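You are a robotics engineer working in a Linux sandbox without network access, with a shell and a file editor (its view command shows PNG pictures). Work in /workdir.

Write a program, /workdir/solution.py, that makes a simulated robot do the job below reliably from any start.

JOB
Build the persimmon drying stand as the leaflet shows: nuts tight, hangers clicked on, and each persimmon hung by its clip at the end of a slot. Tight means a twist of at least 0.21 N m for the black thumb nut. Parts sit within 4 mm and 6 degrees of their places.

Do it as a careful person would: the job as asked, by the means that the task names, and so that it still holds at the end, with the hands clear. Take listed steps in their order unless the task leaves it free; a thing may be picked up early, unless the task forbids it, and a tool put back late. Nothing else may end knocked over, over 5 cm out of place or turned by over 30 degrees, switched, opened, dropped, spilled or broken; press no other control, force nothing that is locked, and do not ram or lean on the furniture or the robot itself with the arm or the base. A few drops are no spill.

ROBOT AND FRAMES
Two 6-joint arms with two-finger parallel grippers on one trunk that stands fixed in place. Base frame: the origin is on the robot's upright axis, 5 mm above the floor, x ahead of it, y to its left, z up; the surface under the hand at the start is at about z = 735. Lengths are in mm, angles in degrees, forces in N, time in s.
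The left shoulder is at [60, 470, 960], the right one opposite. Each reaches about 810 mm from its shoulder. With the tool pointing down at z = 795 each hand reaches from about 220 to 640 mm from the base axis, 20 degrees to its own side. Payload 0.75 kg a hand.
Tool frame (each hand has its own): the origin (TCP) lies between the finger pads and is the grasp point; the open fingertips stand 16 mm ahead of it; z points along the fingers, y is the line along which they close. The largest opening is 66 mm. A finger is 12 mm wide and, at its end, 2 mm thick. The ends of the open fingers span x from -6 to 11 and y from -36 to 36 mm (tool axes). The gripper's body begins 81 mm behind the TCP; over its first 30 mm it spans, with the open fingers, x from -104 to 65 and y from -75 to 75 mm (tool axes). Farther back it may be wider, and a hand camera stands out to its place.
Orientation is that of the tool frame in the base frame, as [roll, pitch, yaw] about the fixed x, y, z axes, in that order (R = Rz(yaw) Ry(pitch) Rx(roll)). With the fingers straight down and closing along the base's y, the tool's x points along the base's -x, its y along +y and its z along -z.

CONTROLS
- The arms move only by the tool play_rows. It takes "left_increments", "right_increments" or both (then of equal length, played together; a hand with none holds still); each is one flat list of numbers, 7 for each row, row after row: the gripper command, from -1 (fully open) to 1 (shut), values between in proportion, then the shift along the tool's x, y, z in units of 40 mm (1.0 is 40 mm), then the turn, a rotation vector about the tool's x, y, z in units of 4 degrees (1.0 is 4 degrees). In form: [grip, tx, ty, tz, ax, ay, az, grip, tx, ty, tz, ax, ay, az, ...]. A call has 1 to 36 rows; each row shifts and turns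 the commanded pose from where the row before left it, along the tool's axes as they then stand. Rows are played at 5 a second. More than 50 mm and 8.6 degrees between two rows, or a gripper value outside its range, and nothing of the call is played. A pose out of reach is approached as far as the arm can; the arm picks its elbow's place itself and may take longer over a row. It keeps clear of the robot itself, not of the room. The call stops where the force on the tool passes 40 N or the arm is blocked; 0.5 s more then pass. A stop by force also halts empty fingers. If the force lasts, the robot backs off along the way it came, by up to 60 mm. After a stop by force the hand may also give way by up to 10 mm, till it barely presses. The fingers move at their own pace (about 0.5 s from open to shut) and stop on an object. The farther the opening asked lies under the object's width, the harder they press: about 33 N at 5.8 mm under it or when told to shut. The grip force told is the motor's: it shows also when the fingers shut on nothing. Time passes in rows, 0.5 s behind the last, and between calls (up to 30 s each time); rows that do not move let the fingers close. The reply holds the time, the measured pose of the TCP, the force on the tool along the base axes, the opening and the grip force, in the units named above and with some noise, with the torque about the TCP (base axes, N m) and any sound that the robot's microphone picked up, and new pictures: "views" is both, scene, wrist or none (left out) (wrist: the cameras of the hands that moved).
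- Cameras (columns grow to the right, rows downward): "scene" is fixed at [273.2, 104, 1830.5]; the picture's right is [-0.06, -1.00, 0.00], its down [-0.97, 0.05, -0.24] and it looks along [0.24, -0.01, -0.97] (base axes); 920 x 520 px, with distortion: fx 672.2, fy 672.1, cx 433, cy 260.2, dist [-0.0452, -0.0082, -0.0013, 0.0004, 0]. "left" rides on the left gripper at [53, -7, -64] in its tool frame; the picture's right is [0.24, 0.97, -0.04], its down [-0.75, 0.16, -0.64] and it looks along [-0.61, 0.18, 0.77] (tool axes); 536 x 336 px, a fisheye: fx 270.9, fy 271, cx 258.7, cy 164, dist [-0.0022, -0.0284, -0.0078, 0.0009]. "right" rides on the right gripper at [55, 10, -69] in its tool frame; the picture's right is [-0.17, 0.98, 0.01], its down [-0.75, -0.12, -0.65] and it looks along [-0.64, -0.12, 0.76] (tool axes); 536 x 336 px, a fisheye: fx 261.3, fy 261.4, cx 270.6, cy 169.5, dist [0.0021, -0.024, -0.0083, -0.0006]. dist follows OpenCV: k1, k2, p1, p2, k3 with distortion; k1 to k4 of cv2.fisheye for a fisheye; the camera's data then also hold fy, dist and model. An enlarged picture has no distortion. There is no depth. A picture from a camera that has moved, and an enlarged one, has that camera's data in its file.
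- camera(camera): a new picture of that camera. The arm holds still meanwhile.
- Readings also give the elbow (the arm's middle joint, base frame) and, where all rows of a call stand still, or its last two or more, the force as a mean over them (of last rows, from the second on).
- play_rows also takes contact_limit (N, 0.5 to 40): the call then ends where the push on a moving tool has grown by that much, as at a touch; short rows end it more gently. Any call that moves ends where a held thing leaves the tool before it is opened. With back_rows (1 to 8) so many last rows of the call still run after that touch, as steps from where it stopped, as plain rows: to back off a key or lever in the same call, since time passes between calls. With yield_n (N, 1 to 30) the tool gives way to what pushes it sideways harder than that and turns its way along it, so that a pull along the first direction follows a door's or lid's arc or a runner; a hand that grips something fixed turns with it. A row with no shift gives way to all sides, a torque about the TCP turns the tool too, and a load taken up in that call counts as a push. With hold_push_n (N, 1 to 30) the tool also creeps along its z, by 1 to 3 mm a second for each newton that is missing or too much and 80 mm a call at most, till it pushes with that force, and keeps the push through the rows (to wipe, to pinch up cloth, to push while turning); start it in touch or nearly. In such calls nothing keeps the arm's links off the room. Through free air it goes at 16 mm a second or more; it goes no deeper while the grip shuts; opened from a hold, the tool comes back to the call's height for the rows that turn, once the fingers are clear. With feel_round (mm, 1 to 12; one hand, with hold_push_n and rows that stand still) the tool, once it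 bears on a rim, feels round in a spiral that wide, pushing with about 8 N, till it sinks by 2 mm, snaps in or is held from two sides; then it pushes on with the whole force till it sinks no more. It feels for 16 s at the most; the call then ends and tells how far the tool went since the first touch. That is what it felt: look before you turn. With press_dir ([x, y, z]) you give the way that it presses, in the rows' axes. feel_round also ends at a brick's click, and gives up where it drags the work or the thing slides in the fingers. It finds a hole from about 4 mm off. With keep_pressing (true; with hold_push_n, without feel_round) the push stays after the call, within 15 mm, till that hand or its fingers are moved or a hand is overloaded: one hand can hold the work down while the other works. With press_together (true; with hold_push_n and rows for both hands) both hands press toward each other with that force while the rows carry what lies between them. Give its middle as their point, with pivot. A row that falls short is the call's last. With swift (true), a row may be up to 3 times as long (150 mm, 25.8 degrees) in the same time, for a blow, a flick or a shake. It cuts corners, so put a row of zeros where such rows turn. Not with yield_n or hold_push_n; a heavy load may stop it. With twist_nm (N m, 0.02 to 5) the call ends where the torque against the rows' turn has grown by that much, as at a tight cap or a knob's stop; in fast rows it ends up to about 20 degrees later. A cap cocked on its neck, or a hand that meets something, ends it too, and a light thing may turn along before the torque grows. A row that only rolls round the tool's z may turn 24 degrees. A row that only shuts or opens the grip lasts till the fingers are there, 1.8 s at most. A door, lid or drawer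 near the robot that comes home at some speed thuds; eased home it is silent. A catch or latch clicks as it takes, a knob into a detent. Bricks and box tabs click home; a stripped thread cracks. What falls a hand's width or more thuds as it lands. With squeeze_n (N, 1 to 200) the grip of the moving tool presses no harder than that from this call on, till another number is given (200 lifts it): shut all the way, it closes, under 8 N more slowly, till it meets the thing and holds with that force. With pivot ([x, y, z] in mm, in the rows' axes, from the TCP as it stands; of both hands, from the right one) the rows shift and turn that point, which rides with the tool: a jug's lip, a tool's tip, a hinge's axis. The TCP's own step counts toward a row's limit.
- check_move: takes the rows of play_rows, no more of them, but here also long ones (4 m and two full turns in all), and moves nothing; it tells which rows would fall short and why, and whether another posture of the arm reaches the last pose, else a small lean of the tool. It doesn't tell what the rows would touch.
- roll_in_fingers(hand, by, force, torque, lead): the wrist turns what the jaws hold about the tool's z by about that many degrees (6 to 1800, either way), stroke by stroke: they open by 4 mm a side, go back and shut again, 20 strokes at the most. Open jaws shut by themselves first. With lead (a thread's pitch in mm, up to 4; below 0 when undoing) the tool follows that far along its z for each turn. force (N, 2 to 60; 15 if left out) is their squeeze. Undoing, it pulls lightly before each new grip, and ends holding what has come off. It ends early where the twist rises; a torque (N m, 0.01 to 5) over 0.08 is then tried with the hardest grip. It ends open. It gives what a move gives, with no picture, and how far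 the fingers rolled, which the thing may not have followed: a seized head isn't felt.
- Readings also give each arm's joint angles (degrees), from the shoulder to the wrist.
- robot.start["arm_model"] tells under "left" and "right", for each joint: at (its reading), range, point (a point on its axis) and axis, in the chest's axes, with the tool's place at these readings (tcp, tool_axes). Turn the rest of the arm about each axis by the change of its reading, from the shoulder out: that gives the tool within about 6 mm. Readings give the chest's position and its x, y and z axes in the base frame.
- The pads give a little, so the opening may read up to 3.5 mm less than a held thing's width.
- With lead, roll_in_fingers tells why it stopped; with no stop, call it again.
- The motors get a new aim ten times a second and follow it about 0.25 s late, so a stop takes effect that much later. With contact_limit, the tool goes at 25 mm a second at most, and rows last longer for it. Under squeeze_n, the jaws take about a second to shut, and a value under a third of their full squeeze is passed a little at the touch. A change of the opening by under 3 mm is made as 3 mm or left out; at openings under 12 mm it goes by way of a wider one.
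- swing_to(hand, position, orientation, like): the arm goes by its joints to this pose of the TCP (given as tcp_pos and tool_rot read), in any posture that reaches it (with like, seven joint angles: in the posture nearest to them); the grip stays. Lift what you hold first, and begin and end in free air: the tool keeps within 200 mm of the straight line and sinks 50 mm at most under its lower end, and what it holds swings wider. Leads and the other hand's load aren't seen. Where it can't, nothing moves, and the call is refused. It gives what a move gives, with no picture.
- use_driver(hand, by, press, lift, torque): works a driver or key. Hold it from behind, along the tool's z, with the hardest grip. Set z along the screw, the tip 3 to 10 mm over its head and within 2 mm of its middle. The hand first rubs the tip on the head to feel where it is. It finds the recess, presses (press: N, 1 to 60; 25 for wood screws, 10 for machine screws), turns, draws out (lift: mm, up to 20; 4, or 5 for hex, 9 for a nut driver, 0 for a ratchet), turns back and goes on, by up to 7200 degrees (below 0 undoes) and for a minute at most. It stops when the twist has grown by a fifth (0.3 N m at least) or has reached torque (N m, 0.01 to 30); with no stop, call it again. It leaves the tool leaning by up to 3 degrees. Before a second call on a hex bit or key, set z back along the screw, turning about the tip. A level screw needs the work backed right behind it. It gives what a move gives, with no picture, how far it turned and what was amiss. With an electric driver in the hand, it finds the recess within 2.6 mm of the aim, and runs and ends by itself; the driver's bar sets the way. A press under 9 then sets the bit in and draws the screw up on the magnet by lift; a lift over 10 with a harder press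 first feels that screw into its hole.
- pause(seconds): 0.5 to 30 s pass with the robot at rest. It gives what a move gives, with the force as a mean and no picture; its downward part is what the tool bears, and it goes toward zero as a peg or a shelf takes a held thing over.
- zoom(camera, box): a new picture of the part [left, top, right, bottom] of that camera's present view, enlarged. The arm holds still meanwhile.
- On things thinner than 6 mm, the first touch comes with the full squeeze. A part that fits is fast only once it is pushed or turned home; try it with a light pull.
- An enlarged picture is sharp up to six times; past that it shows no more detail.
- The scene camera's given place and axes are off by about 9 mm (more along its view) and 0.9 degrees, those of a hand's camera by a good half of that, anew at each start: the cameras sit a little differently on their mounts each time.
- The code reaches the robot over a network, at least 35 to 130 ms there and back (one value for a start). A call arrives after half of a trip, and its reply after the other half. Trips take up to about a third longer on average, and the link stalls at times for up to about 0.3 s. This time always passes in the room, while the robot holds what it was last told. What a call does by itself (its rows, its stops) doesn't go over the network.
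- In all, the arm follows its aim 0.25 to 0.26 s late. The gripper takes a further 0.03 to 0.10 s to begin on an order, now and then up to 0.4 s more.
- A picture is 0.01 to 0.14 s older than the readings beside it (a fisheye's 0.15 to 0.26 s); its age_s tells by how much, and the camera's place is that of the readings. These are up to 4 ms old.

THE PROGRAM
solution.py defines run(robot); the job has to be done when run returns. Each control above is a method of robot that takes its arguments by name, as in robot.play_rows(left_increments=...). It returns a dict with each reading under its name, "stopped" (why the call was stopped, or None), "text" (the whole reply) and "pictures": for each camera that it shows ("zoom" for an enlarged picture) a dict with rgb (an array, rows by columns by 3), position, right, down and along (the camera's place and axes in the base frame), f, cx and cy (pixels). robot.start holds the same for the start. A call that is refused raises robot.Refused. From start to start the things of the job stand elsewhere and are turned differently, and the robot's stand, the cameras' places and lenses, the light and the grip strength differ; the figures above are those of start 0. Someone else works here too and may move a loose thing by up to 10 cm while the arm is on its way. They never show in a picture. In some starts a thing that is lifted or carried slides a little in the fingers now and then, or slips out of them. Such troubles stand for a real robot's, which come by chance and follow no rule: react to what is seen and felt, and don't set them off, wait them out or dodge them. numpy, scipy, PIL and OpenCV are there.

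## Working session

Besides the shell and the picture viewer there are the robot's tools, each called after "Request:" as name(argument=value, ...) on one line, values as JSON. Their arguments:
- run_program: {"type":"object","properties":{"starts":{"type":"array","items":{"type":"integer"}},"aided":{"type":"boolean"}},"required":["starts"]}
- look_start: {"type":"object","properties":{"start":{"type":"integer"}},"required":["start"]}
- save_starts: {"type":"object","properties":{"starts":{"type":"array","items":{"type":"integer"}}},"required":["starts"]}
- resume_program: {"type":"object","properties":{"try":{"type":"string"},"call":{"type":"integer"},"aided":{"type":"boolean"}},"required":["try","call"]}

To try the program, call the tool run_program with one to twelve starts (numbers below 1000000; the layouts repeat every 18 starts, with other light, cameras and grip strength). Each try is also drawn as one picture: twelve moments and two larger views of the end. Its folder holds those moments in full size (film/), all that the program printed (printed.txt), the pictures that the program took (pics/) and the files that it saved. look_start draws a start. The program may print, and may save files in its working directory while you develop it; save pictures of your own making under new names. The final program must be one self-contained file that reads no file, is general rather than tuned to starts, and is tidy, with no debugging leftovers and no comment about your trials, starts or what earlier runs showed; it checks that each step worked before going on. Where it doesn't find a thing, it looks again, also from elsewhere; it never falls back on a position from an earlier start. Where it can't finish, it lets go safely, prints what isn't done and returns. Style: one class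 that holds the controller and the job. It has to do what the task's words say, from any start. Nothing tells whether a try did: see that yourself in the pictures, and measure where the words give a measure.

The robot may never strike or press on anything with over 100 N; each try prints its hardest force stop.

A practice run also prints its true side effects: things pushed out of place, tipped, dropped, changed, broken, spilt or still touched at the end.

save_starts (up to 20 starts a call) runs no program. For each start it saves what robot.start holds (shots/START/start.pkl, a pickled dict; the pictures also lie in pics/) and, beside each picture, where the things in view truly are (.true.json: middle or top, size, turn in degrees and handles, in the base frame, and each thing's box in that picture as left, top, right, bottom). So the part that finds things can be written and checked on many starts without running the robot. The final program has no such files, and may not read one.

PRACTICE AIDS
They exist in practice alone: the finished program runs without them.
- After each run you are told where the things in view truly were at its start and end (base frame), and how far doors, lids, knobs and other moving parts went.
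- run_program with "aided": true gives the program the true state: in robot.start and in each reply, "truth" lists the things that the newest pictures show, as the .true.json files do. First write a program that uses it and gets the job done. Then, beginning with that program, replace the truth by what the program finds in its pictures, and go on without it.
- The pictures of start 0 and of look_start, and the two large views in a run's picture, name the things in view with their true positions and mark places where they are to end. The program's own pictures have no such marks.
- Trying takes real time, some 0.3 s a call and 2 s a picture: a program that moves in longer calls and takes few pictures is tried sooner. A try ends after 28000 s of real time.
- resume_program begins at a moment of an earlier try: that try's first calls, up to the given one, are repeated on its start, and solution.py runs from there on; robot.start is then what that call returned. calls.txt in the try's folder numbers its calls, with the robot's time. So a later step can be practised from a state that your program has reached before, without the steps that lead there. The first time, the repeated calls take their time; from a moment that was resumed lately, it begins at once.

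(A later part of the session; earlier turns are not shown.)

```bash
cd /workdir && cat src/50_seeing.py src/60_moving.py
```

```text
    # ---- seeing

    def snap(self, camera, points, margin=10.0):
        """An enlarged picture of these points, in a list that is empty if they are out of view."""
        lens = self.lenses[camera]
        size = np.array(lens['rgb'].shape[1::-1])
        points = carry(inverse(self.where(camera + ' camera')), np.atleast_2d(points))
        points = points[in_view(lens, points) & (unit(points)[:, 2] > 0.7)]
        if not len(points):
            return []
        pixels = project(lens, points)
        border = np.clip(margin * lens['f'] / np.linalg.norm(points, axis=1, keepdims=True), 12, 45)
        low, high = (pixels - border).min(0), (pixels + border).max(0)
        grow = np.maximum(size[1] / 5 - (high - low), 0) / 2
        corners = [int(v) for v in (*np.maximum(low - grow, 0), *np.minimum(high + grow, size - 1))]
        picture = dict(self.robot.zoom(camera=camera, box=corners)['pictures']['zoom'])
        picture.update(camera=camera + ' camera', joints=dict(self.joints),
                       openings={hand: self.opening(hand) for hand in SIDE},
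                       light=max(np.percentile(picture['rgb'][::4, ::4].max(-1), 80), 90))
        self.drift(self.joints)
        return [picture]

    def measure(self, names, picture, root, within, shrink):
        """Yields the marks of each body: how the whitened state moves them, the edges near them and their weights."""
        joints, scenery = picture['joints'], self.scenery(picture)
        camera, sway = self.where(picture['camera'], joints), self.twists(picture['camera'], joints)
        for name in names:
            for solids, T in self.bodies([name], picture):
                marks = outline(picture, solids, inverse(camera) @ T, scenery, most=100 + 200 // len(names))
                points, count = marks['points'], len(marks['points'])
                if count < 12:
                    continue
                depth, density = points[:, 2:], picture['f'] / points[:, 2]
                slope = np.column_stack([marks['across'], -(marks['across'] * points[:, :2] / depth).sum(1)])
                slope, points = density[:, None] * slope @ camera[:3, :3].T, carry(camera, points)
                slopes = np.hstack([slope, np.cross(points, slope)]) @ (self.twists(name, joints) - sway)
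                slopes[:, 0] = (slope * (points - T[:3, 3])).sum(1) / self.scale * (name not in SIDE)
                slopes = slopes @ root
                noise = np.maximum(0.7, (0.2 if name in SIDE else 0.35) * density)
                span = np.percentile(np.minimum(3 * np.linalg.norm(slopes, axis=1), within * density), 80)
                span = max(min(span, 130) * shrink, 4 * np.median(noise))
                where, strength = edges_near(picture, marks, span)
                yield dict(slopes=slopes, where=where, strength=strength, weight=np.full(count, min(0.3, 25 / count)),
                           wide=np.maximum(span / 3, noise), narrow=np.maximum(span / 12 * (shrink > 0), noise),
                           border=marks['sides'][:, 0] != marks['sides'][:, 1])

    def fit(self, names, pictures, within=80.0, least=0.5, head_start=0.0):
        """Fits the edges of parts or fingers to pictures, and updates the filter if they fit. Gives how well, or 0."""
        memory = self.remember()
        root = np.linalg.cholesky(self.covariance + 1e-10 * np.eye(len(self.covariance)))
        moved = head_start / np.diag(root)
        for shrink in (1, 0.35, 0.12, 0) if within > 5 else (1, 0.4, 0):
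            found = [m for picture in pictures for m in self.measure(names, picture, root, within, shrink)]
            if not found:
                self.recall(memory)
                return 0
            m = {key: np.concatenate([one[key] for one in found]) for key in found[0]}
            effect = m['slopes'] * (np.sqrt(m['weight']) / m['narrow'])[:, None]
            sizes, axes = np.linalg.eigh(effect.T @ effect)
            axes = axes[:, sizes >= min(0.003, sizes[-1])]
            starts = self.random.normal(size=(30 if shrink == 1 and within > 5 else 1, axes.shape[1]))
            starts[0] = moved @ axes
            state, information, met = match_edges(m['slopes'] @ axes, m['where'] + (m['slopes'] @ moved)[:, None],
                                                  m['strength'], m['weight'], m['wide'], m['narrow'], starts)
            self.correct(root @ (axes @ state - moved))
            moved = axes @ state
        weight = m['weight'] * np.where(m['border'], 1, 0.2)
        quality = met @ weight / (weight.sum() + 0.5)
        if quality < least or moved @ moved > 30 + len(state):
            self.recall(memory)
            return 0
        gained = root @ axes
        self.covariance -= gained @ (np.eye(len(state)) - np.linalg.inv(information)) @ gained.T
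        self.covariance = (self.covariance + self.covariance.T) / 2
        return quality

    def follow(self, name, pictures, jolt):
        """Fits a part that most likely is where it was, but may have been jolted. Gives how well, or 0."""
        memory = self.remember()
        still = self.fit([name], pictures)
        kept = self.remember()
        self.recall(memory)
        self.doubt(name, jolt)
        moved = self.fit([name], pictures, least=max(still + 0.05, 0.55))
        if not moved:
            self.recall(kept)
        return moved or still

    def unexplained(self, kind, pictures, points):
        """Which points have a kind's colour in the pictures without being part of something known."""
        votes, views = np.zeros(len(points)), np.zeros(len(points))
        for picture in pictures:
            there = carry(inverse(self.where(picture['camera'], picture['joints'])), points)
            like = likeness(picture, colours_at(picture, project(picture, there)[None], 2)[0], SHAPES[kind][0]['material'])
            seen = in_view(picture, there)
            votes, views = votes + seen * like, views + seen
        return votes > 0.45 * views

    def candidates(self, kind, pictures, area, attitudes):
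        """Poses within an area of the table at which a kind's outline shows in the pictures, the likeliest first."""
        solids, extent = SHAPES[kind], np.ptp(SKINS[kind], axis=0)
        found = []
        for attitude in attitudes:
            reach = max(3.0, 0.04 * (np.abs(attitude[:2, :3]) @ extent).max())
            base = self.sized(self.where('table') @ attitude)
            grid = np.array(list(product(*(np.arange(a, b, 1.7 * reach) for a, b in area.T), [0.0])))
            core = carry(base, solids[0]['middle'])
            grid = grid[self.unexplained(kind, pictures, grid + core)]
            tiles = np.floor(grid / (30 * reach))
            for tile in np.unique(tiles, axis=0):
                spots = grid[(tiles == tile).all(1)]
                middle = spots.mean(0)
                views = []
                for picture in pictures:
                    view = inverse(self.where(picture['camera'], picture['joints']))
                    if in_view(picture, carry(view, middle + core), 15):
                        views.append((np.linalg.norm(carry(view, middle + core)) / picture['f'], len(views), picture, view))
                period = PERIOD[kind] if tilt_of(attitude) < 1 else 360
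                for yaw in np.arange(0, period, 9) if period > 20 else [0]:
                    turned = flat_pose(0, 0, 0, yaw) @ base
                    score, count = np.zeros(len(spots)), 20
                    for _, _, picture, view in sorted(views)[:3]:
                        marks = outline(picture, solids, view @ shifted(turned, middle), most=70)
                        border = (marks['sides'] == AIR).any(1)
                        if border.sum() < 8:
                            continue
                        there = marks['points'][border, None] + (spots - middle) @ view[:3, :3].T
                        step = reach * picture['f'] / there[..., 2].mean()
                        pixels, across = project(picture, there), step * marks['across'][border, None]
                        before, after = (colours_at(picture, pixels + s * across, step / 2) for s in (-1, 1))
                        seen = in_view(picture, there)
                        score += (seen * contrast(before, after)**3 * fitness(picture, before, after, marks['sides'][border])).sum(0)
                        count += seen.sum(0)
                    score /= count
                    found += [(score[i], flat_pose(*spots[i], yaw) @ attitude) for i in np.argsort(-score)[:12]]
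        found.sort(key=lambda item: -item[0])
        chosen = []
        for score, T in found:
            if score > 0.25 and len(chosen) < 30 and all(gap(T, other)[0] > 12 for other in chosen):
                chosen.append(T)
        return chosen

    def search(self, names, pictures, area=WORK_AREA, fallen=False):
        """Looks for parts of one kind in the pictures."""
        kind, names = kind_of(names[0]), list(names)
        attitudes = [flat_pose(0, 0, 26 * self.scale * (kind == 'post'))]
        spread = ON_TABLE * max(4.0, 0.03 * np.ptp(SKINS[kind][:, 0]))
        rated = []
        for T in self.candidates(kind, pictures, area, attitudes):
            if len(rated) < 2 * len(names) + 3 and self.is_vacant(kind, self.where('table') @ T):
                memory = self.remember()
                self.put(names[0], 'table', T, spread)
                rated.append((self.fit(names[:1], pictures), self.local[names[0]]))
                self.recall(memory)
        for quality, T in sorted(rated, key=lambda item: -item[0]):
            if names and quality and self.is_vacant(kind, self.where('table') @ T):
                self.put(names[0], 'table', T, spread)
                if self.fit(names[:1], pictures):
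                    names.pop(0)
                else:
                    self.forget(names[0])
        return not names

    def is_vacant(self, kind, T):
        others = [name for name in self.known() if {kind, kind_of(name)} != {'post', 'block'}]
        core = SHAPES[kind][0]['middle']
        return distance(self.bodies(others), carry(self.sized(T), core + 0.7 * (SKINS[kind] - core))) > 0

    def overview(self):
        """Pictures of the whole work area by the scene camera, with the hands out of its way."""
        for hand in SIDE:
            self.swing(hand, [self.parking(hand)])
        xs, ys = np.linspace(*WORK_AREA[:, 0], 3), np.linspace(*WORK_AREA[:, 1], 4)
        areas = [WORK_AREA] + [np.array([xs[i:i + 2], ys[j:j + 2]]).T for i, j in product(range(2), range(3))]
        return [picture for area in areas
                for picture in self.snap('scene', list(product(*np.linspace(*area, 9).T, [TABLE_HEIGHT])), 50)]

    def survey(self):
        """Finds all parts, and calibrates cameras and arms on them."""
        for hand in SIDE:
            self.anchor(hand)
        pictures = self.overview()
        self.search_missing(pictures)
        for hand, side in SIDE.items():
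            for i, (x, y, height, heading, lean, bank) in enumerate(SURVEY):
                view = pose((x, side * y, TABLE_HEIGHT + height), tool_axes(side * heading, lean, side * bank))
                self.swing(hand, [backward(hand, view)])
                if i < 2:
                    pictures += self.snap(hand, carry(self.where(hand), [(0, -33, 8), (0, 33, 8)]), 20)
                    self.fit([hand], pictures[-1:])
                pictures += self.snap(hand, list(product(*np.linspace(*WORK_AREA, 20).T, [TABLE_HEIGHT])))
                self.fit(self.known(), pictures[-1:])
            self.swing(hand, [self.parking(hand)])
        self.sort_out(pictures)
        self.face('sole', 90)

    def search_missing(self, pictures):
        for kind in COUNT:
            missing = [name for name in self.parts if kind_of(name) == kind and name not in self.parent]
            if missing:
                self.search(missing, pictures)

    def sort_out(self, pictures):
        """Fits everything afresh to all pictures at once, and replaces the finds that they don't bear out."""
        self.doubt_everything()
        head_start = self.corrections.copy()
        for name in [*self.parts, *SIDE]:
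            head_start[self.slot[name]] = 0
        self.fit([*self.known(), *SIDE], pictures, within=5, head_start=head_start)
        self.covariance *= 4
        for name in self.known():
            memory = self.remember()
            confirmed = self.fit([name], pictures, within=3)
            self.recall(memory)
            if not confirmed:
                self.forget(name)
        self.search_missing(pictures)

    # ---- moving

    def opening(self, hand):
        return self.reply[hand + '_opening']

    def note(self, reply):
        self.reply = reply
        self.clicked |= any(sound in str(reply.get('heard')) for sound in ('snap', 'click'))
        self.joints = {hand: backward(hand, read_pose(reply, hand)) for hand in SIDE}

    def play(self, aims, swiftest=8.3, **options):
        """Commands a list of joint angles for each given hand, one for each row."""
        paths = {hand: [forward(hand, self.aim[hand])] for hand in aims}
        for row in zip(*aims.values()):
            steps = [(path, path[-1], forward(hand, q)) for (hand, path), q in zip(paths.items(), row)]
            count = 1 + int(max(max(np.divide(gap(A, B), (48, swiftest))) for _, A, B in steps))
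            for path, A, B in steps:
                path += [blend(A, B, (i + 1) / count) for i in range(count)]
        rows = {hand: [[self.jaws[hand], *D[:3, 3] / 40, *turn_of(D) / 4] for D in np.linalg.solve(path[:-1], path[1:])]
                for hand, path in paths.items()}
        for first in range(0, max(map(len, rows.values())), 36):
            self.note(self.robot.play_rows(**options, **{hand + '_increments': np.ravel(rows[hand][first:first + 36]).tolist()
                                                         for hand in aims}))
            if self.reply['stopped']:
                self.aim.update({hand: self.joints[hand] for hand in aims})
                raise RuntimeError(f"the arm was stopped: {self.reply['stopped']}")
        self.aim.update({hand: aims[hand][-1] for hand in aims})

    def anchor(self, hand):
        """Rows count from the last command; this makes it a known one, at which the arm rests."""
        self.aim[hand] = self.joints[hand] + self.slack[hand].mean(0) * burden(hand, self.joints[hand])
        T = forward(hand, self.aim[hand])
        self.note(self.robot.swing_to(hand=hand, position=T[:3, 3].tolist(), like=self.reply[hand + '_joint angles'],
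                                      orientation=Rotation.from_matrix(T[:3, :3]).as_euler('xyz', degrees=True).tolist()))

    def lag(self, hand, q):
        return np.choose(self.sense[hand], self.slack[hand]) * burden(hand, q)

    def learn(self, hand, moved):
        """Notes how far the joints that have just moved freely stay behind their command."""
        q = self.joints[hand]
        error = (self.aim[hand] - q - self.lag(hand, q)) / burden(hand, q)
        self.slack[hand][self.sense[hand], range(6)] += moved * np.clip(error, -1, 1) * [0.1, 0.35, 0.15, 0.05, 0.05, 0.05]

    def lead(self, hand, path):
        """Commands that take the joints along a path in spite of their friction."""
        turns = np.asarray(path) - self.joints[hand]
        first = turns[(np.abs(turns) > STIR).argmax(0), range(6)]
        self.sense[hand] = np.where(np.abs(first) > STIR, first > 0, self.sense[hand])
        q = self.joints[hand]
        aims = [q + self.lag(hand, q)]
        for following in path:
            moving = (np.abs(following - q) > STIR) | ((following > q) == self.sense[hand])
            self.sense[hand], q = np.where(moving, following > q, self.sense[hand]), np.where(moving, following, q)
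            aims.append(q + self.lag(hand, q))
        return aims

    def swing(self, hand, stations, pace=34.0):
        """Goes by the joints through stations, starting and ending softly, and comes to rest."""
        stations = np.array([self.joints[hand], *stations])
        fine = np.concatenate([stations[:1]] + [np.linspace(a, b, 2 + int(np.abs(b - a).max() / 4))[1:]
                                                for a, b in zip(stations, stations[1:])])
        poses = [forward(hand, q) for q in fine]
        rows = np.cumsum([0] + [max(np.divide(gap(A, B), (pace, pace / 5.5))) + 1e-6 for A, B in zip(poses, poses[1:])])
        count = int(rows[-1]) + 4
        speed = np.minimum(np.minimum(np.arange(count) + 0.5, count - 0.5 - np.arange(count)) / 3, 1)
        progress = np.cumsum(speed) / speed.sum() * rows[-1]
        aims = self.lead(hand, np.column_stack([np.interp(progress, rows, angles) for angles in fine.T]))
        self.play({hand: aims + aims[-1:] * 2})
        self.learn(hand, np.abs(aims[-1] - aims[-4]) > 3 * STIR)

    def parking(self, hand):
        return backward(hand, pose((150, 260 * SIDE[hand], TABLE_HEIGHT + 290), tool_axes(-65 * SIDE[hand])))

    def glide(self, hand, T, pace=14.0):
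        """Goes straight to a pose."""
        stations = [self.angles(hand, blend(self.where(hand), T, t)) for t in (0.25, 0.5, 0.75, 1)]
        self.swing(hand, np.clip(stations, *STOPS), pace)

    def miss(self, hand, T, keys):
        """How far points that ride with the hand are from where a pose of the hand would put them."""
        return carry(T, keys) - carry(self.where(hand), keys)

    def nudge(self, hand, T, keys):
        """One small step toward a pose, caring most for some points of the tool and sparing the sticky shoulder."""
        q, care = self.joints[hand], np.array([1, 1, 0.6]) / np.sqrt(len(keys))
        slopes = [jacobian(hand, q, point) for point in carry(forward(hand, q), keys)]
        rows = [care[:, None] * J[:3] for J in slopes] + [0.5 * slopes[0][3:]]
        errors = [*(care * self.miss(hand, T, keys)), 0.5 * turn_of(T @ inverse(self.where(hand))), np.zeros(6)]
        for reluctance in (0.5, 50):
            damping = np.diag([0.3, reluctance, 0.3, 0.1, 0.1, 0.1])
            step = 0.85 * np.linalg.lstsq(np.vstack(rows + [damping]), np.concatenate(errors), rcond=None)[0]
            if (step[1] > 0) == self.sense[hand][1] or abs(step[1]) > 0.35:
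                break
        lag = self.lag(hand, q)
        self.sense[hand] = np.where(np.abs(step) > STIR, step > 0, self.sense[hand])
        self.play({hand: [self.aim[hand] + step + 0.9 * (self.lag(hand, q) - lag)]})
        self.learn(hand, (self.joints[hand] - q) * (2 * self.sense[hand] - 1) > STIR)

    def settle(self, hand, T, keys=(PAD,), tolerance=1.0):
        for _ in range(8):
            if np.linalg.norm(self.miss(hand, T, keys), axis=1).max() < tolerance:
                return
            self.nudge(hand, T, keys)

    def creep(self, hand, T, keys, back=UP, tolerance=0.7):
        """Comes to a pose from one side in small steps, starting over from a little way back till it arrives in line."""
        for attempt in range(30):
            miss = self.miss(hand, T, keys)
            left = -(miss @ back).mean()
            if left < 0.8 and np.linalg.norm(np.cross(miss, back), axis=1).max() < tolerance * (1 + attempt / 20):
                return
            self.nudge(hand, shifted(T, (5 if left < -0.8 else left - np.clip(left / 2, 0.5, 4)) * back), keys)

    def push(self, hand, T, most, wiggle=0.0, least=0.0):
        """Sinks to a pose, pressing harder while it is held up, with a force between least and most at the end.

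        Gives how far above the pose it stops.
        """
        self.sense[hand] = (self.angles(hand, shifted(T, -UP)) > self.angles(hand, T)).astype(int)
        lag = np.where([0, 1, 1, 0, 1, 0], self.lag(hand, self.joints[hand]), self.slack[hand].mean(0))
        self.clicked = False
        force, step, left = 0.0, 2.5, self.where(hand)[2, 3] - T[2, 3]
        for _ in range(40):
            height, q = left, self.angles(hand, shifted(T, max(left - step, min(left - 1.5, -1)) * UP))
            shakes = [turn(a * UP) @ X * wiggle for a in range(0, 360, 60) if wiggle and force > 4 and left > 2]
            self.play({hand: [q + lag + give(hand, q, shake - force * UP) for shake in (*shakes, 0)]})
            left = self.where(hand)[2, 3] - T[2, 3]
            stalled = height - left < 0.5
            if left < -6 or self.clicked or stalled and force >= (least if left < 1.5 else most):
                break
            force = min(force + 3, most) if stalled else max(force - 2 * max(height - left - step, 0), 0)
            step = np.clip(1.5 * (height - left), 2, 5)
        self.play({hand: [self.joints[hand] + lag]})
        return left

    def roll(self, hand, angle, pace=15.0):
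        """Turns the wrist alone. Gives the twist with which the tool then bears on what it holds."""
        aims = self.aim[hand] + np.outer(np.linspace(0, angle, int(abs(angle) / pace) + 2)[1:], np.eye(6)[5])
        self.sense[hand][5] = angle > 0
        self.play({hand: aims}, swiftest=24)
        return self.reply[hand + '_wrist_torque'][2]

    def set_jaws(self, hand, opening, squeeze=200):
        self.jaws[hand] = float(np.clip(1 - opening / 33, -1, 1))
        self.play({hand: [self.aim[hand]] * 3}, squeeze_n=squeeze)

    def load(self, hand):
        return next((name for name in self.known() if self.parent[name] == hand), None)

    def hull(self, opening):
        return np.concatenate([PALM_SKIN, *(points + s * opening / 2 * Y for s, points in FINGER_SKIN.items())])

    def obstacles(self, without=(), hand=None):
        """The solids in a hand's way: the robot's plinth, the parts and the other hand."""
        bodies = [PLINTH, *self.bodies([name for name in self.known() if name not in without])]
        return bodies + (self.bodies([OTHER[hand]]) + [(PALM + BRACKET, self.where(OTHER[hand]))] if hand else [])

    def room(self, obstacles, points, far=30.0):
        return min(distance(obstacles, points, far), points[:, 2].min() - self.where('table')[2, 3])

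    def raised(self, hand, q, height):
        """The posture with the hand at least that high over the table, drawn in if the arm is too short."""
        T = forward(hand, q)
        T[2, 3] = max(T[2, 3], TABLE_HEIGHT + height)
        wrist = T[:3, 3] - LINKS[4, 0] * T[:3, 2] - SHOULDER[hand]
        T[:2, 3] -= max(np.linalg.norm(wrist[:2]) - np.sqrt(598**2 - wrist[2]**2), 0) * unit(wrist[:2])
        return np.clip(backward(hand, T), *LIMITS)

    def travel(self, hand, goal):
        """Goes to a posture on the lowest of some arched ways that keeps clear of everything, with its load level."""
        load, start = self.load(hand), self.joints[hand]
        points, obstacles = self.hull(self.opening(hand)), self.obstacles([load], hand)
        if load:
            points = np.concatenate([points, carry(self.sized(self.local[load]), SKINS[kind_of(load)])])

        def room_at(q):
            return self.room(obstacles, carry(self.where(hand, {hand: q}), points))

        ends = [(forward(hand, q), room_at(q)) for q in (start, goal)]
        best, chosen = -np.inf, None
        for first, second in sorted(product((0, 140, 210, 280, 340), repeat=2), key=sum):
            stations = [start, self.raised(hand, start, first), self.raised(hand, goal, second), goal]
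            way = [q for a, b in zip(stations, stations[1:]) for q in np.linspace(a, b, 2 + int(np.abs(b - a).max() / 2.5))[1:]]
            if load:
                way = [levelled(hand, q, up) for q, up in zip(way, np.linspace(*(T[2, :3] for T, _ in ends), len(way)))]
            spare = np.inf
            for q in way:
                wanted = min(25, *(room - 1 + 0.15 * gap(forward(hand, q), T)[0] for T, room in ends))
                spare = min(spare, room_at(q) - wanted)
                if spare < best:
                    break
            if spare > best:
                best, chosen = spare, way
            if best > 0:
                break
        self.swing(hand, chosen, 26.0 if load else 36.0)

    def park(self, hand):
        if gap(forward(hand, self.joints[hand]), forward(hand, self.parking(hand)))[0] > 25:
            self.travel(hand, self.parking(hand))
```

```bash
cd /workdir && cat src/70_handling.py
```

```text
    # ---- handling parts

    def look(self, names, cameras, focus=None, margin=8.0):
        """Takes pictures of the first part, or of some points, and fits all the parts. Gives those that fit."""
        focus = self.point(names[0], SKINS[kind_of(names[0])]) if focus is None else focus
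        pictures = [picture for camera in cameras for picture in self.snap(camera, focus, margin)]
        return [name for name in names
                if (self.follow(name, pictures, SLIP) if self.parent[name] in SIDE else self.fit([name], pictures))]

    def watch(self, hand, points, berth=45.0):
        """Takes a hand to where its camera sees some points from the side, between its open fingers."""
        points = np.atleast_2d(points)
        target, eye = points.mean(0), self.local[hand + ' camera'][:3, 3]
        heading = np.degrees(np.arctan2(*(target - SHOULDER[hand])[1::-1]))
        obstacles, hull, options = self.obstacles((), hand), self.hull(66), []
        for skew, lean, reach in product(range(-60, 61, 15), (0, 15, 25, 35), (200, 240, 280, 330)):
            R = tool_axes(heading + skew, lean)
            T = pose(target - R @ (eye - reach * unit(eye)), R)
            camera, q = carry(T, eye), self.angles(hand, T)
            if np.isfinite(strain(q)) and self.room(obstacles, carry(T, hull), berth) >= berth:
                hits = cast([(solids, shifted(S, -camera)) for solids, S in obstacles], unit(points - camera))[0]
                hidden = np.mean(hits < np.linalg.norm(points - camera, axis=1) - 20)
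                options.append((10 * hidden + strain(q) + reach / 200 - lean / 25, len(options), q))
        if options:
            self.set_jaws(hand, 66)
            self.travel(hand, min(options)[2])

    def plan(self, name, place, goal, entry, straight=False, dearest=np.inf):
        """The best hand, grip, width and final tool pose that take a part from a place to a goal, or None.

        The part comes in by way of the goal shifted by entry. A straight grip lies along the part's upright axis.
        """
        kind, options = kind_of(name), []
        ways = [(tool, width, cost) for tool, width, cost in grips(kind, round(self.scale, 3), tuple(-place[2, :3].round(1)))
                if cost < dearest and (not straight or tool[2, 2] < -0.999)]
        if not ways:
            return None
        tools, widths, costs = (np.array(column) for column in zip(*ways))
        goals = np.array([flat_pose(*goal[:3, 3], yaw) @ pose(rotation=goal[:3, :3]) for yaw in range(0, 360, PERIOD[kind])])
        starts, ends = place @ tools, goals[:, None] @ tools

        def stations(T, shift):
            return T, T @ BACK_OFF, shifted(T, shift)

        for hand in SIDE:
            total = costs + sum(0.3 * strain(self.angles(hand, T)) for T in stations(starts, LIFT))
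            total = total + sum(0.7 * strain(self.angles(hand, T)) for T in stations(ends, entry))
            roll = self.angles(hand, ends)[..., 5] - self.angles(hand, starts)[..., 5]
            total += (roll / (150 if kind == 'persimmon' else 300))**4
            options += [(total[i, j], hand, i, j) for i, j in np.argwhere(np.isfinite(total))]
        obstacles, best, chosen = self.obstacles([name]), np.inf, None

        def crowding(T, j):
            room = self.room(obstacles, carry(T, self.hull(widths[j] + GAPE)))
            return np.inf if room < 0.5 else 3 / (room + 1)

        at_start = {}
        for total, hand, i, j in sorted(options):
            if total > best - 0.8:
                break
            if j not in at_start:
                at_start[j] = crowding(starts[j], j)
            total += at_start[j]
            total += crowding(ends[i, j], j) if total < best else 0
            if total < best:
                best, chosen = total, (hand, tools[j], widths[j], ends[i, j])
        return chosen

    def pick(self, name, hand, grip, width):
        """Takes a part by a grip and lifts it."""
        self.park(OTHER[hand])
        self.set_jaws(hand, width + GAPE)
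        self.travel(hand, self.angles(hand, self.where(name) @ grip @ BACK_OFF))
        self.doubt(name, 1.5 * ON_TABLE)
        if not self.look([name], [hand]):
            self.forget(name)
            raise RuntimeError(f'the {name} is not where it was')
        T = self.where(name) @ grip
        self.glide(hand, T @ pose(-5 * UP))
        self.settle(hand, T)
        self.set_jaws(hand, 0, FRUIT_SQUEEZE if kind_of(name) == 'persimmon' else 200)
        if not -5 < self.opening(hand) - width < 3:
            self.let_go(hand, width)
            self.forget(name)
            raise RuntimeError(f'the fingers did not close on the {name}')
        held = inverse(self.where(hand)) @ self.where(name)
        held[1, 3] -= (held @ grip)[1, 3]
        self.put(name, hand, held, 1.0)
        self.glide(hand, shifted(self.where(hand), LIFT), 8.0)
        self.check_load(hand)

    def check_load(self, hand, *others, focus=None):
        """Sees how the part sits in the hand, and where other parts in the same view are."""
        name = self.load(hand)
        self.doubt(name, IN_HAND)
        if self.opening(hand) < 6 or name not in self.look([name, *others], [hand], focus):
            raise RuntimeError(f'the {name} has slipped')

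    def let_go(self, hand, width):
        self.set_jaws(hand, width + GAPE)
        self.glide(hand, self.where(hand) @ BACK_OFF)

    def release(self, hand, parent, spread):
        """Leaves the held part where it is, as a piece of its parent."""
        name = self.load(hand)
        self.put(name, parent, inverse(self.where(parent)) @ self.where(name), spread)
        self.let_go(hand, self.opening(hand))

    def tool_for(self, hand, goal):
        """The pose of the hand that puts its part at a goal, in the nearest of the turns that look alike."""
        name = self.load(hand)
        off = yaw_of(self.where(name) @ inverse(goal))
        yaw = off - wrap(off, PERIOD[kind_of(name)])
        return flat_pose(*goal[:3, 3], yaw) @ pose(rotation=goal[:3, :3]) @ inverse(self.local[name])

    def carry_over(self, name, plan, entry):
        hand, grip, width, end = plan
        self.pick(name, hand, grip, width)
        self.travel(hand, self.angles(hand, shifted(end, entry)))
        return hand

    def set_down(self, name, places, parent='table', suits=lambda place: True):
        """Moves a part to the first of some places that is free, within reach and suits. Tells if there was one."""
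        obstacles = self.obstacles([name, parent])
        for place in places:
            if distance(obstacles, carry(self.sized(place), SKINS[kind_of(name)])) < 16:
                continue
            if plan := suits(place) and self.plan(name, self.where(name), place, LIFT):
                hand = self.carry_over(name, plan, LIFT)
                self.check_load(hand)
                T = self.tool_for(hand, place)
                self.glide(hand, shifted(T, 5 * UP))
                self.push(hand, T, 6)
                self.release(hand, parent, 1.5)
                self.look([name], [hand])
                return True
        return False

    def spots(self, name, near):
        """Upright places for a part all over the table, the nearest to a point first."""
        grid = sorted(product(range(270, 640, 25), range(-500, 501, 25)), key=lambda xy: np.linalg.norm(xy - near[:2]))
        return [self.where('table') @ flat_pose(x, y, 0, yaw_of(self.where(name))) for x, y in grid]

    def within_reach(self, kind, goal, entry, straight=False):
        """A loose part of a kind, and the plan that takes it to a goal. It is set down nearer if need be."""
        loose = sorted((name for name in self.known(kind) if name not in self.fitted.values()),
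                       key=lambda name: np.linalg.norm(self.where(name)[:2, 3] - HOME))
        if not loose:
            raise RuntimeError(f'no {kind} is to be seen')

        def good_plan(name, place):
            return self.plan(name, place, goal, entry, straight, MAKESHIFT)

        for name in loose:
            if plan := good_plan(name, self.where(name)):
                return name, plan
        name = loose[0]
        spots = self.spots(name, (self.where(name) + goal)[:3, 3] / 2)
        if not self.set_down(name, spots, suits=lambda place: good_plan(name, place)):
            self.set_down(name, [self.seat('sole', 0, y, SOLE_TOP) for y in (-40, 40)], 'sole')
            self.set_down(name, spots, suits=lambda place: good_plan(name, place))
        if plan := good_plan(name, self.where(name)):
            return name, plan
        raise RuntimeError(f'the {name} cannot be brought to its place')

    def fetch(self, kind, goal, entry, straight=False):
        """Brings a loose part of a kind to the goal shifted by entry. Gives the hand that holds it."""
        return self.carry_over(*self.within_reach(kind, goal, entry, straight), entry)
```

```bash
cd /workdir && cat src/80_job.py src/90_run.py; cat dev/drive.py; cat tools/ed.py
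```

```text
    # ---- the steps of the job

    def seat(self, name, x=0.0, y=0.0, z=0.0, yaw=0.0):
        """The pose at a point of a part's nominal shape."""
        return self.where(name) @ flat_pose(*self.scale * np.array([x, y, z]), yaw)

    def face(self, name, yaw):
        """Of the two ways round that look alike, takes a part to lie the one nearer to this yaw."""
        if abs(wrap(yaw_of(self.where(name)) - yaw)) > 90:
            self.put(name, self.parent[name], self.local[name] @ flat_pose(0, 0, 0, 180), 0.5 * ON_TABLE + 0.1)

    def towing_way(self):
        """Poses of the sole on its way to where both arms reach it, clear of the block that holds the posts."""
        start, block, ways = self.where('sole'), self.bodies(self.known('block')), []
        for y, bend in product((0, 15, 30), (1, 2, 4)):
            end = self.where('table') @ flat_pose(HOME[0], y, 0, 90)
            way = [shifted(blend(start, end, t), (t**bend - t) * (end[1, 3] - start[1, 3]) * Y) for t in np.linspace(0, 1, 30)]
            ways.append((min(distance(block, carry(self.sized(T), SKINS['sole']), 20) for T in way[2:]), -len(ways), way))
        return max(ways)[2]

    def towing_poses(self, hand, way):
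        """Poses of a hand whose shut fingers stay in the socket on its side while the sole goes a way."""
        options, obstacles, hull = [], self.obstacles(['sole', 'beam']), self.hull(0)
        for roll, skew, extra in product(range(-90, 91, 30), range(-45, 46, 15), (-6, 0, 12, 24)):
            poses = []
            for T in way:
                mouth = carry(self.sized(T), (SIDE[hand] * SPAN, 0, SOLE_TOP))
                out = mouth - SHOULDER[hand]
                lean = np.interp(np.linalg.norm(out[:2]), (520, 670, 760), (extra, 31 + extra, 60))
                axes = tool_axes(np.degrees(np.arctan2(out[1], out[0])) + skew, lean) @ turn(roll * UP)
                poses.append(pose(mouth, axes) @ pose((-2.5, 0, 12 * np.cos(RAD * lean) - TIP)))
            room = min(self.room(obstacles, carry(T, hull[hull[:, 2] < -20])) for T in (poses[0] @ BACK_OFF, *poses[::3]))
            cost = strain(self.angles(hand, np.array(poses))).max() + abs(roll) / 90 + abs(skew) / 40 + abs(extra) / 20
            options.append((cost - min(room, 20) / 2, len(options), poses))
        return min(options)[2]

    def clear_way(self, way):
        """Lays the beam on the sole, and sets aside whatever else lies in the sole's way."""
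        swept = [(SHAPES['sole'][:1], self.sized(shifted(T, -5 * UP))) for T in way]

        def room(name, place):
            return distance(swept, carry(self.sized(place), SKINS[kind_of(name)]))

        for name in self.known()[::-1]:
            if self.parent[name] != 'table' or kind_of(name) in ('sole', 'block', 'post') or room(name, self.where(name)) > 18:
                continue
            if name == 'beam':
                self.set_down(name, [self.seat('sole', 0, y, SOLE_TOP) for y in (56, -56)], 'sole')
            else:
                self.set_down(name, self.spots(name, self.where(name)[:3, 3]), suits=lambda place: room(name, place) > 28)

    def draw_sole_near(self):
        """The nuts have to be turned from straight above, which the arms can only do near the robot."""
        if np.less(gap(self.where('sole'), self.towing_way()[-1]), (16, 6)).all():
            return
        self.clear_way(self.towing_way())
        for hand in SIDE:
            self.set_jaws(hand, 0)
            self.travel(hand, self.angles(hand, self.towing_poses(hand, self.towing_way())[0] @ BACK_OFF))
        self.doubt('sole', 1.5 * ON_TABLE)
        for hand in SIDE:
            if not self.look(['sole'], [hand], self.point('sole', (SIDE[hand] * SPAN, 0, SOLE_TOP)), 60):
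                raise RuntimeError('the sole is not where it was')
        way = self.towing_way()
        poses = {hand: self.towing_poses(hand, way) for hand in SIDE}
        for hand in SIDE:
            self.glide(hand, poses[hand][0] @ pose(-16 * UP))
            self.settle(hand, poses[hand][0] @ pose(-14 * UP), tolerance=1.5)
            self.glide(hand, poses[hand][0], 6.0)
        pull = 4 * unit(way[-1][:3, 3] - way[0][:3, 3]) - 3 * UP
        self.play({hand: [q + give(hand, q, pull) for q in self.lead(hand, self.angles(hand, np.array(poses[hand])))]
                   for hand in SIDE})
        self.play({hand: [self.joints[hand]] * 2 for hand in SIDE})
        left, right = (carry(self.where(hand), PAD) for hand in SIDE)
        yaw = np.degrees(np.arctan2(*(left - right)[1::-1]))
        self.put('sole', 'table', flat_pose(*(left + right)[:2] / 2, 0, yaw), [6, 6, 0.2, 0.1, 0.1, 2])
        for hand in SIDE:
            self.glide(hand, shifted(self.where(hand), 70 * UP))
        self.doubt('beam', [5, 15, 0, 0, 0, 3])
        if 'sole' not in self.look(['sole', 'beam'], ['scene', *SIDE]):
            raise RuntimeError('the sole did not follow the fingers')

    def line_up(self, hand, goal, height, keys, *others):
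        """Brings the held part to a height over a goal by sight, caring most for some points of its nominal shape."""
        name = self.load(hand)
        self.doubt('sole', ON_TABLE)
        self.check_load(hand, *others)
        self.glide(hand, shifted(self.tool_for(hand, goal()), (height + 7) * UP))
        self.doubt(name, 0.3 * IN_HAND)
        for key in keys:
            self.look([name, *others], [hand, OTHER[hand]], self.point(name, key) - np.outer((0, 20), UP), 25)
        T = self.tool_for(hand, goal())
        self.creep(hand, shifted(T, height * UP), carry(self.sized(self.local[name]), keys))
        return T

    def set_post(self, side):
        def goal():
            return self.seat('sole', side * SPAN, 0, SOLE_TOP)

        depth = self.scale * TENON
        hand = self.fetch('post', goal(), (depth + 20) * UP)
        name = self.load(hand)
        T = self.line_up(hand, goal, depth + 1.5, [(0, 0, -TENON)], 'sole')
        left = self.push(hand, T, 21, wiggle=2.5, least=9)
        self.release(hand, 'sole', 1.5)
        self.doubt('sole', ON_TABLE)
        self.look([name, 'sole'], [hand, 'scene'])
        self.fitted['post', side] = name

    def stud_tips(self):
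        return np.array([self.point(self.fitted['post', side], STUD_TOP * UP) for side in (-1, 1)])

    def mount_beam(self):
        def goal():
            right, left = self.stud_tips()
            return flat_pose(*(left + right) / 2 - depth * UP, np.degrees(np.arctan2(*(left - right)[1::-1])))

        depth, posts = self.scale * STUD, self.known('post')
        hand = self.fetch('beam', goal(), (depth + 22) * UP)
        self.watch(OTHER[hand], self.stud_tips()[int(hand == 'right')])
        T = self.line_up(hand, goal, depth + 1.5, [(-SPAN, 0, 0), (SPAN, 0, 0)], *posts, 'sole')
        left = self.push(hand, T, 18, wiggle=2.0, least=6)
        self.release(hand, 'sole', 1.5)
        self.doubt('sole', ON_TABLE)
        self.look(['beam', 'sole', *posts], [*SIDE, 'scene'])
        self.face('beam', 90)
        self.fitted['beam'] = 'beam'

    def nut_height(self, side, name):
        """Looks how far a nut stands over the beam."""
        post = self.fitted['post', side]
        self.doubt(name, [0.2, 0.2, 1, 0.3, 0.3, 3])
        self.doubt('sole', ON_TABLE)
        if name not in self.look([name, post, 'beam'], SIDE, self.point(name, (0, 0, 0)), 30):
            raise RuntimeError(f'the {name} is not on its stud')
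        return (inverse(self.seat('beam', z=BEAM_TOP)) @ self.where(name))[2, 3]

    def start_nut(self, side):
        def goal():
            return self.seat(post, z=POST_TOP + BEAM_TOP)

        depth, post = self.scale * (STUD - BEAM_TOP), self.fitted['post', side]
        hand = self.fetch('nut', goal(), (depth + 20) * UP, straight=True)
        name = self.load(hand)
        self.roll(hand, -36 * ((self.joints[hand][5] + STROKE / 2) // 36))
        self.watch(OTHER[hand], self.point(post, STUD_TOP * UP), 85.0)
        T = self.line_up(hand, goal, depth + 1.5, [(0, 0, 0)], post, 'beam')
        self.push(hand, shifted(T, (depth - 3) * UP), 3)
        self.play({hand: [self.aim[hand] + give(hand, self.joints[hand], -4 * UP)]})
        before = self.nut_height(side, name)
        self.roll(hand, STROKE / 2 - self.joints[hand][5], 8.0)
        if before - self.nut_height(side, name) < 0.4:
            raise RuntimeError(f'the {name} has not caught the thread')
        self.put(name, post, inverse(self.where(post)) @ self.where(name), 0.5)
        self.fitted['nut', side] = name

    def tighten_nut(self, side):
        name, hand = self.fitted['nut', side], 'left' if side > 0 else 'right'
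        tools = [tool for tool, _, _ in grips('nut', round(self.scale, 3), (0, 0, -1)) if tool[2, 2] < -0.999]
        for _ in range(12):
            self.set_jaws(hand, 45)
            T = min((self.where(name) @ tool for tool in tools), key=lambda T: (self.angles(hand, T)[5] + 166) % 360)
            self.roll(hand, self.angles(hand, T)[5] - self.joints[hand][5], 23.0)
            self.roll(hand, 0)
            grip = inverse(self.where(name)) @ T
            free = 360 / LEAD * (self.nut_height(side, name) - 1.5)
            self.settle(hand, self.where(name) @ grip, [(0, -15, PAD[2]), (0, 15, PAD[2])], 0.9)
            self.set_jaws(hand, 0)
            held = inverse(self.where(hand)) @ self.where(name)
            twist = self.roll(hand, np.clip(free, 0, STROKE / 2 - self.joints[hand][5]))
            while twist < TIGHT and self.joints[hand][5] < STROKE / 2 - 8:
                twist = self.roll(hand, np.clip((TIGHT + 0.05 - twist) / 0.03, 2, 12))
                if twist > TIGHT:
                    twist = np.mean([twist] + [self.roll(hand, 0) for _ in range(3)])
            self.local[name] = self.local[name] @ flat_pose(0, 0, 0, yaw_of(inverse(self.where(name)) @ self.where(hand) @ held))
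            if twist >= TIGHT:
                self.let_go(hand, self.opening(hand))
                if self.nut_height(side, name) > 1.5:
                    raise RuntimeError(f'the {name} has jammed')
                self.fitted['twist', side] = name
                return
        raise RuntimeError(f'the {name} does not get tight')

    def click_hanger(self, notch):
        def goal():
            return self.seat('beam', notch * PITCH, 0, NOTCH_FLOOR - PLATE_LOW, 90)

        depth = self.scale * (PLATE_LOW + BEAM_TOP - NOTCH_FLOOR)
        hand = self.fetch('hanger', goal(), (depth + 20) * UP)
        name = self.load(hand)
        self.watch(OTHER[hand], carry(goal(), PLATE_LOW * UP))
        T = self.line_up(hand, goal, depth, [(0, -14, 0), (0, 14, 0)], 'beam')
        self.push(hand, T, 27, wiggle=2.0, least=27)
        self.release(hand, 'beam', 1.5)
        self.doubt('sole', ON_TABLE)
        self.look([name, 'beam'], SIDE)
        self.fitted['hanger', notch] = name

    def hang_persimmon(self, notch, end):
        def goal():
            return self.seat(hanger, end * (SLOT_END + STEM), 0, PLATE_TOP - HEAD_LOW)

        hanger = self.fitted['hanger', notch]
        self.face(hanger, 0)
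        out = end * self.where(hanger)[:3, 0]
        hand = self.fetch('persimmon', goal(), self.scale * (68 * out + 30 * UP))
        name = self.load(hand)
        self.watch(OTHER[hand], self.point(hanger, [(end * x, 0, PLATE_TOP) for x in (SLOT_END, HANGER_END)]), 90.0)
        for way in (40, 24, 6, 0):
            self.doubt('sole', 0.5 * ON_TABLE)
            self.doubt(name, IN_HAND)
            focus = np.vstack([self.point(name, SKINS['persimmon']), self.point(hanger, (0, 0, PLATE_TOP))])
            self.look([name, hanger], SIDE, focus, 15)
            keys = carry(self.sized(self.local[name]), [(HEAD_LOW - 6) * UP])
            T = shifted(self.tool_for(hand, goal()), way * out + min(3 + way, 5) * UP)
            if way == 40:
                self.glide(hand, T)
            else:
                self.creep(hand, T, keys, out, 1.5)
        self.push(hand, self.tool_for(hand, goal()), 0)
        self.release(hand, hanger, 2.0)
        self.look([name, hanger], SIDE)
        self.fitted['persimmon', notch, end] = name


def run(robot):
    StandBuilder(robot).build()
"""Runs steps with checkpoints, for resume_program."""
from dbg import *
import traceback
class Proxy:
    def __init__(s,robot,n=0): s._r=robot; s.n=n; s.start=robot.start; s.Refused=robot.Refused; s.B=None
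    def __getattr__(s,k):
        f=getattr(s._r,k)
        def g(**a):
            s.n+=1; r=f(**a)
            if r.get('truth') and k in('zoom','camera'): s.B.truth=r['truth']
            return r
        return g
def rr(v,n=1): return '['+' '.join(f'{x:.{n}f}' for x in np.ravel(v))+']'
class Drv(Dbg):
    trace=False; clicked=False
    def ck(s,tag):
        pickle.dump({k:v for k,v in s.__dict__.items() if k not in('robot','f','pics','t0')}|dict(n=s.robot.n),open(f'ck_{tag}.pkl','wb')); s.log('CK',tag,s.robot.n)
    def look(s,names,cameras,*a,**k):
        s.keep=True; s.pics=[]; before=s.remember(); r=super().look(names,cameras,*a,**k)
        for p in s.pics: s.overlay(p,[n for n in names if n in s.parent],f"ov_{p['id']:03d}.jpg")
        if s.pics: pickle.dump((before,names,[{k:v for k,v in p.items() if k!='blurred'} for p in s.pics]),open(f"lk_{s.pics[0]['id']:03d}.pkl",'wb'))
        if s.quiet<2 or len(r)<len(names): s.log('look',*[f"{n} d{rr((s.local[n]-before[1][n])[:3,3])}{gap(s.local[n],before[1][n])[1]:.1f}"+''.join(' e'+rr(e) for _,e in s.compare([n])) for n in r])
        return r
    def play(s,aims,**k):
        super().play(aims,**k)
        for h in aims: open('lags.txt','a').write(' '.join(map(str,[SIDE[h],*s.joints[h].round(2),*(s.aim[h]-s.joints[h]).round(2),*s.reply[h+'_force'],*s.reply[h+'_wrist_torque']]))+'\n')
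        if s.trace:
            for h in aims: s.log('   ',h[0],rr(s.where(h)[:3,3]),'lag',rr(s.aim[h]-s.joints[h],2),'F',rr(s.reply[h+'_force'],0),'o',s.opening(h),s.reply.get('sound') or '')
    def settle(s,hand,T,keys=(PAD,),*a,**k):
        n=s.robot.n; m=s.miss(hand,T,keys); super().settle(hand,T,keys,*a,**k); s.log('settle',s.robot.n-n,rr(m),rr(s.miss(hand,T,keys)),gap(T,s.where(hand))[1])
    def creep(s,hand,T,keys,*a,**k):
        n=s.robot.n; super().creep(hand,T,keys,*a,**k); s.log('creep',s.robot.n-n,rr(s.miss(hand,T,keys)),gap(T,s.where(hand))[1])
    def push(s,hand,T,*a,**k):
        n=s.robot.n; t=s.trace; s.trace=s.tracepush; r=super().push(hand,T,*a,**k); s.trace=t; s.log('push',s.robot.n-n,r,rr(s.miss(hand,T,[PAD]))); return r
    tracepush=False
    def note(s,r):
        super().note(r)
        x={k:v for k,v in r.items() if k not in('text','truth','pictures','clock') and not k.startswith(('left','right','chest')) and v}
        if x: s.log('REPLY',x)
    def nut_height(s,*a):
        q=s.quiet; s.quiet=2; h=super().nut_height(*a); s.quiet=q; print(f'h={h:.2f}',end=' ',file=s.f); return h
    def pick(s,name,hand,grip,width):
        s.log('PICK',name,hand,'lean',round(180-tilt_of(grip)),'w',width); super().pick(name,hand,grip,width); s.log('held',s.opening(hand),rr((s.local[name]@grip)[:3,3]),rr(turn_of(s.local[name]@grip)))
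def session(robot,steps,resume=None):
    P=Proxy(robot)
    if resume:
        d=pickle.load(open('/workdir/runs/%s/ck_%s.pkl'%resume,'rb')); P.n=d.pop('n'); B=Drv.__new__(Drv); B.__dict__.update(d)
        B.robot=P; B.f=open('log.txt','w'); B.t0=time.time(); B.pics=[]; B.trace=B.tracepush=False
    else: B=Drv(P)
    P.B=B
    try: steps(B)
    except Exception: B.log(traceback.format_exc(limit=-3))
    B.ck('end')
"""Tiny editing helpers for src/*.py"""
import glob,re
def _files(): return sorted(glob.glob('/workdir/src/*.py'))
def rep(a,b):
    hits=[f for f in _files() if a in open(f).read()]
    assert len(hits)==1 and open(hits[0]).read().count(a)==1,('match',a[:60],hits)
    s=open(hits[0]).read(); open(hits[0],'w').write(s.replace(a,b))
def fn(text,name=None):
    """replace the function/method with that name by text ('' deletes)"""
    text=text.strip('\n'); name=name or re.search(r'def (\w+)',text).group(1); n=0
    for f in _files():
        L=open(f).read().split('\n')
        for i,l in enumerate(L):
            m=re.match(r'( {0,4})def %s\('%name,l)
            if m:
                ind=len(m.group(1)); j=i+1
                while j<len(L) and (not L[j].strip() or len(L[j])-len(L[j].lstrip())>ind): j+=1
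                if text:
                    while not L[j-1].strip(): j-=1
                L[i:j]=text.split('\n') if text else ([] if j<len(L) else ['']); open(f,'w').write('\n'.join(L)); n+=1; break
    assert n==1,(name,n)
```

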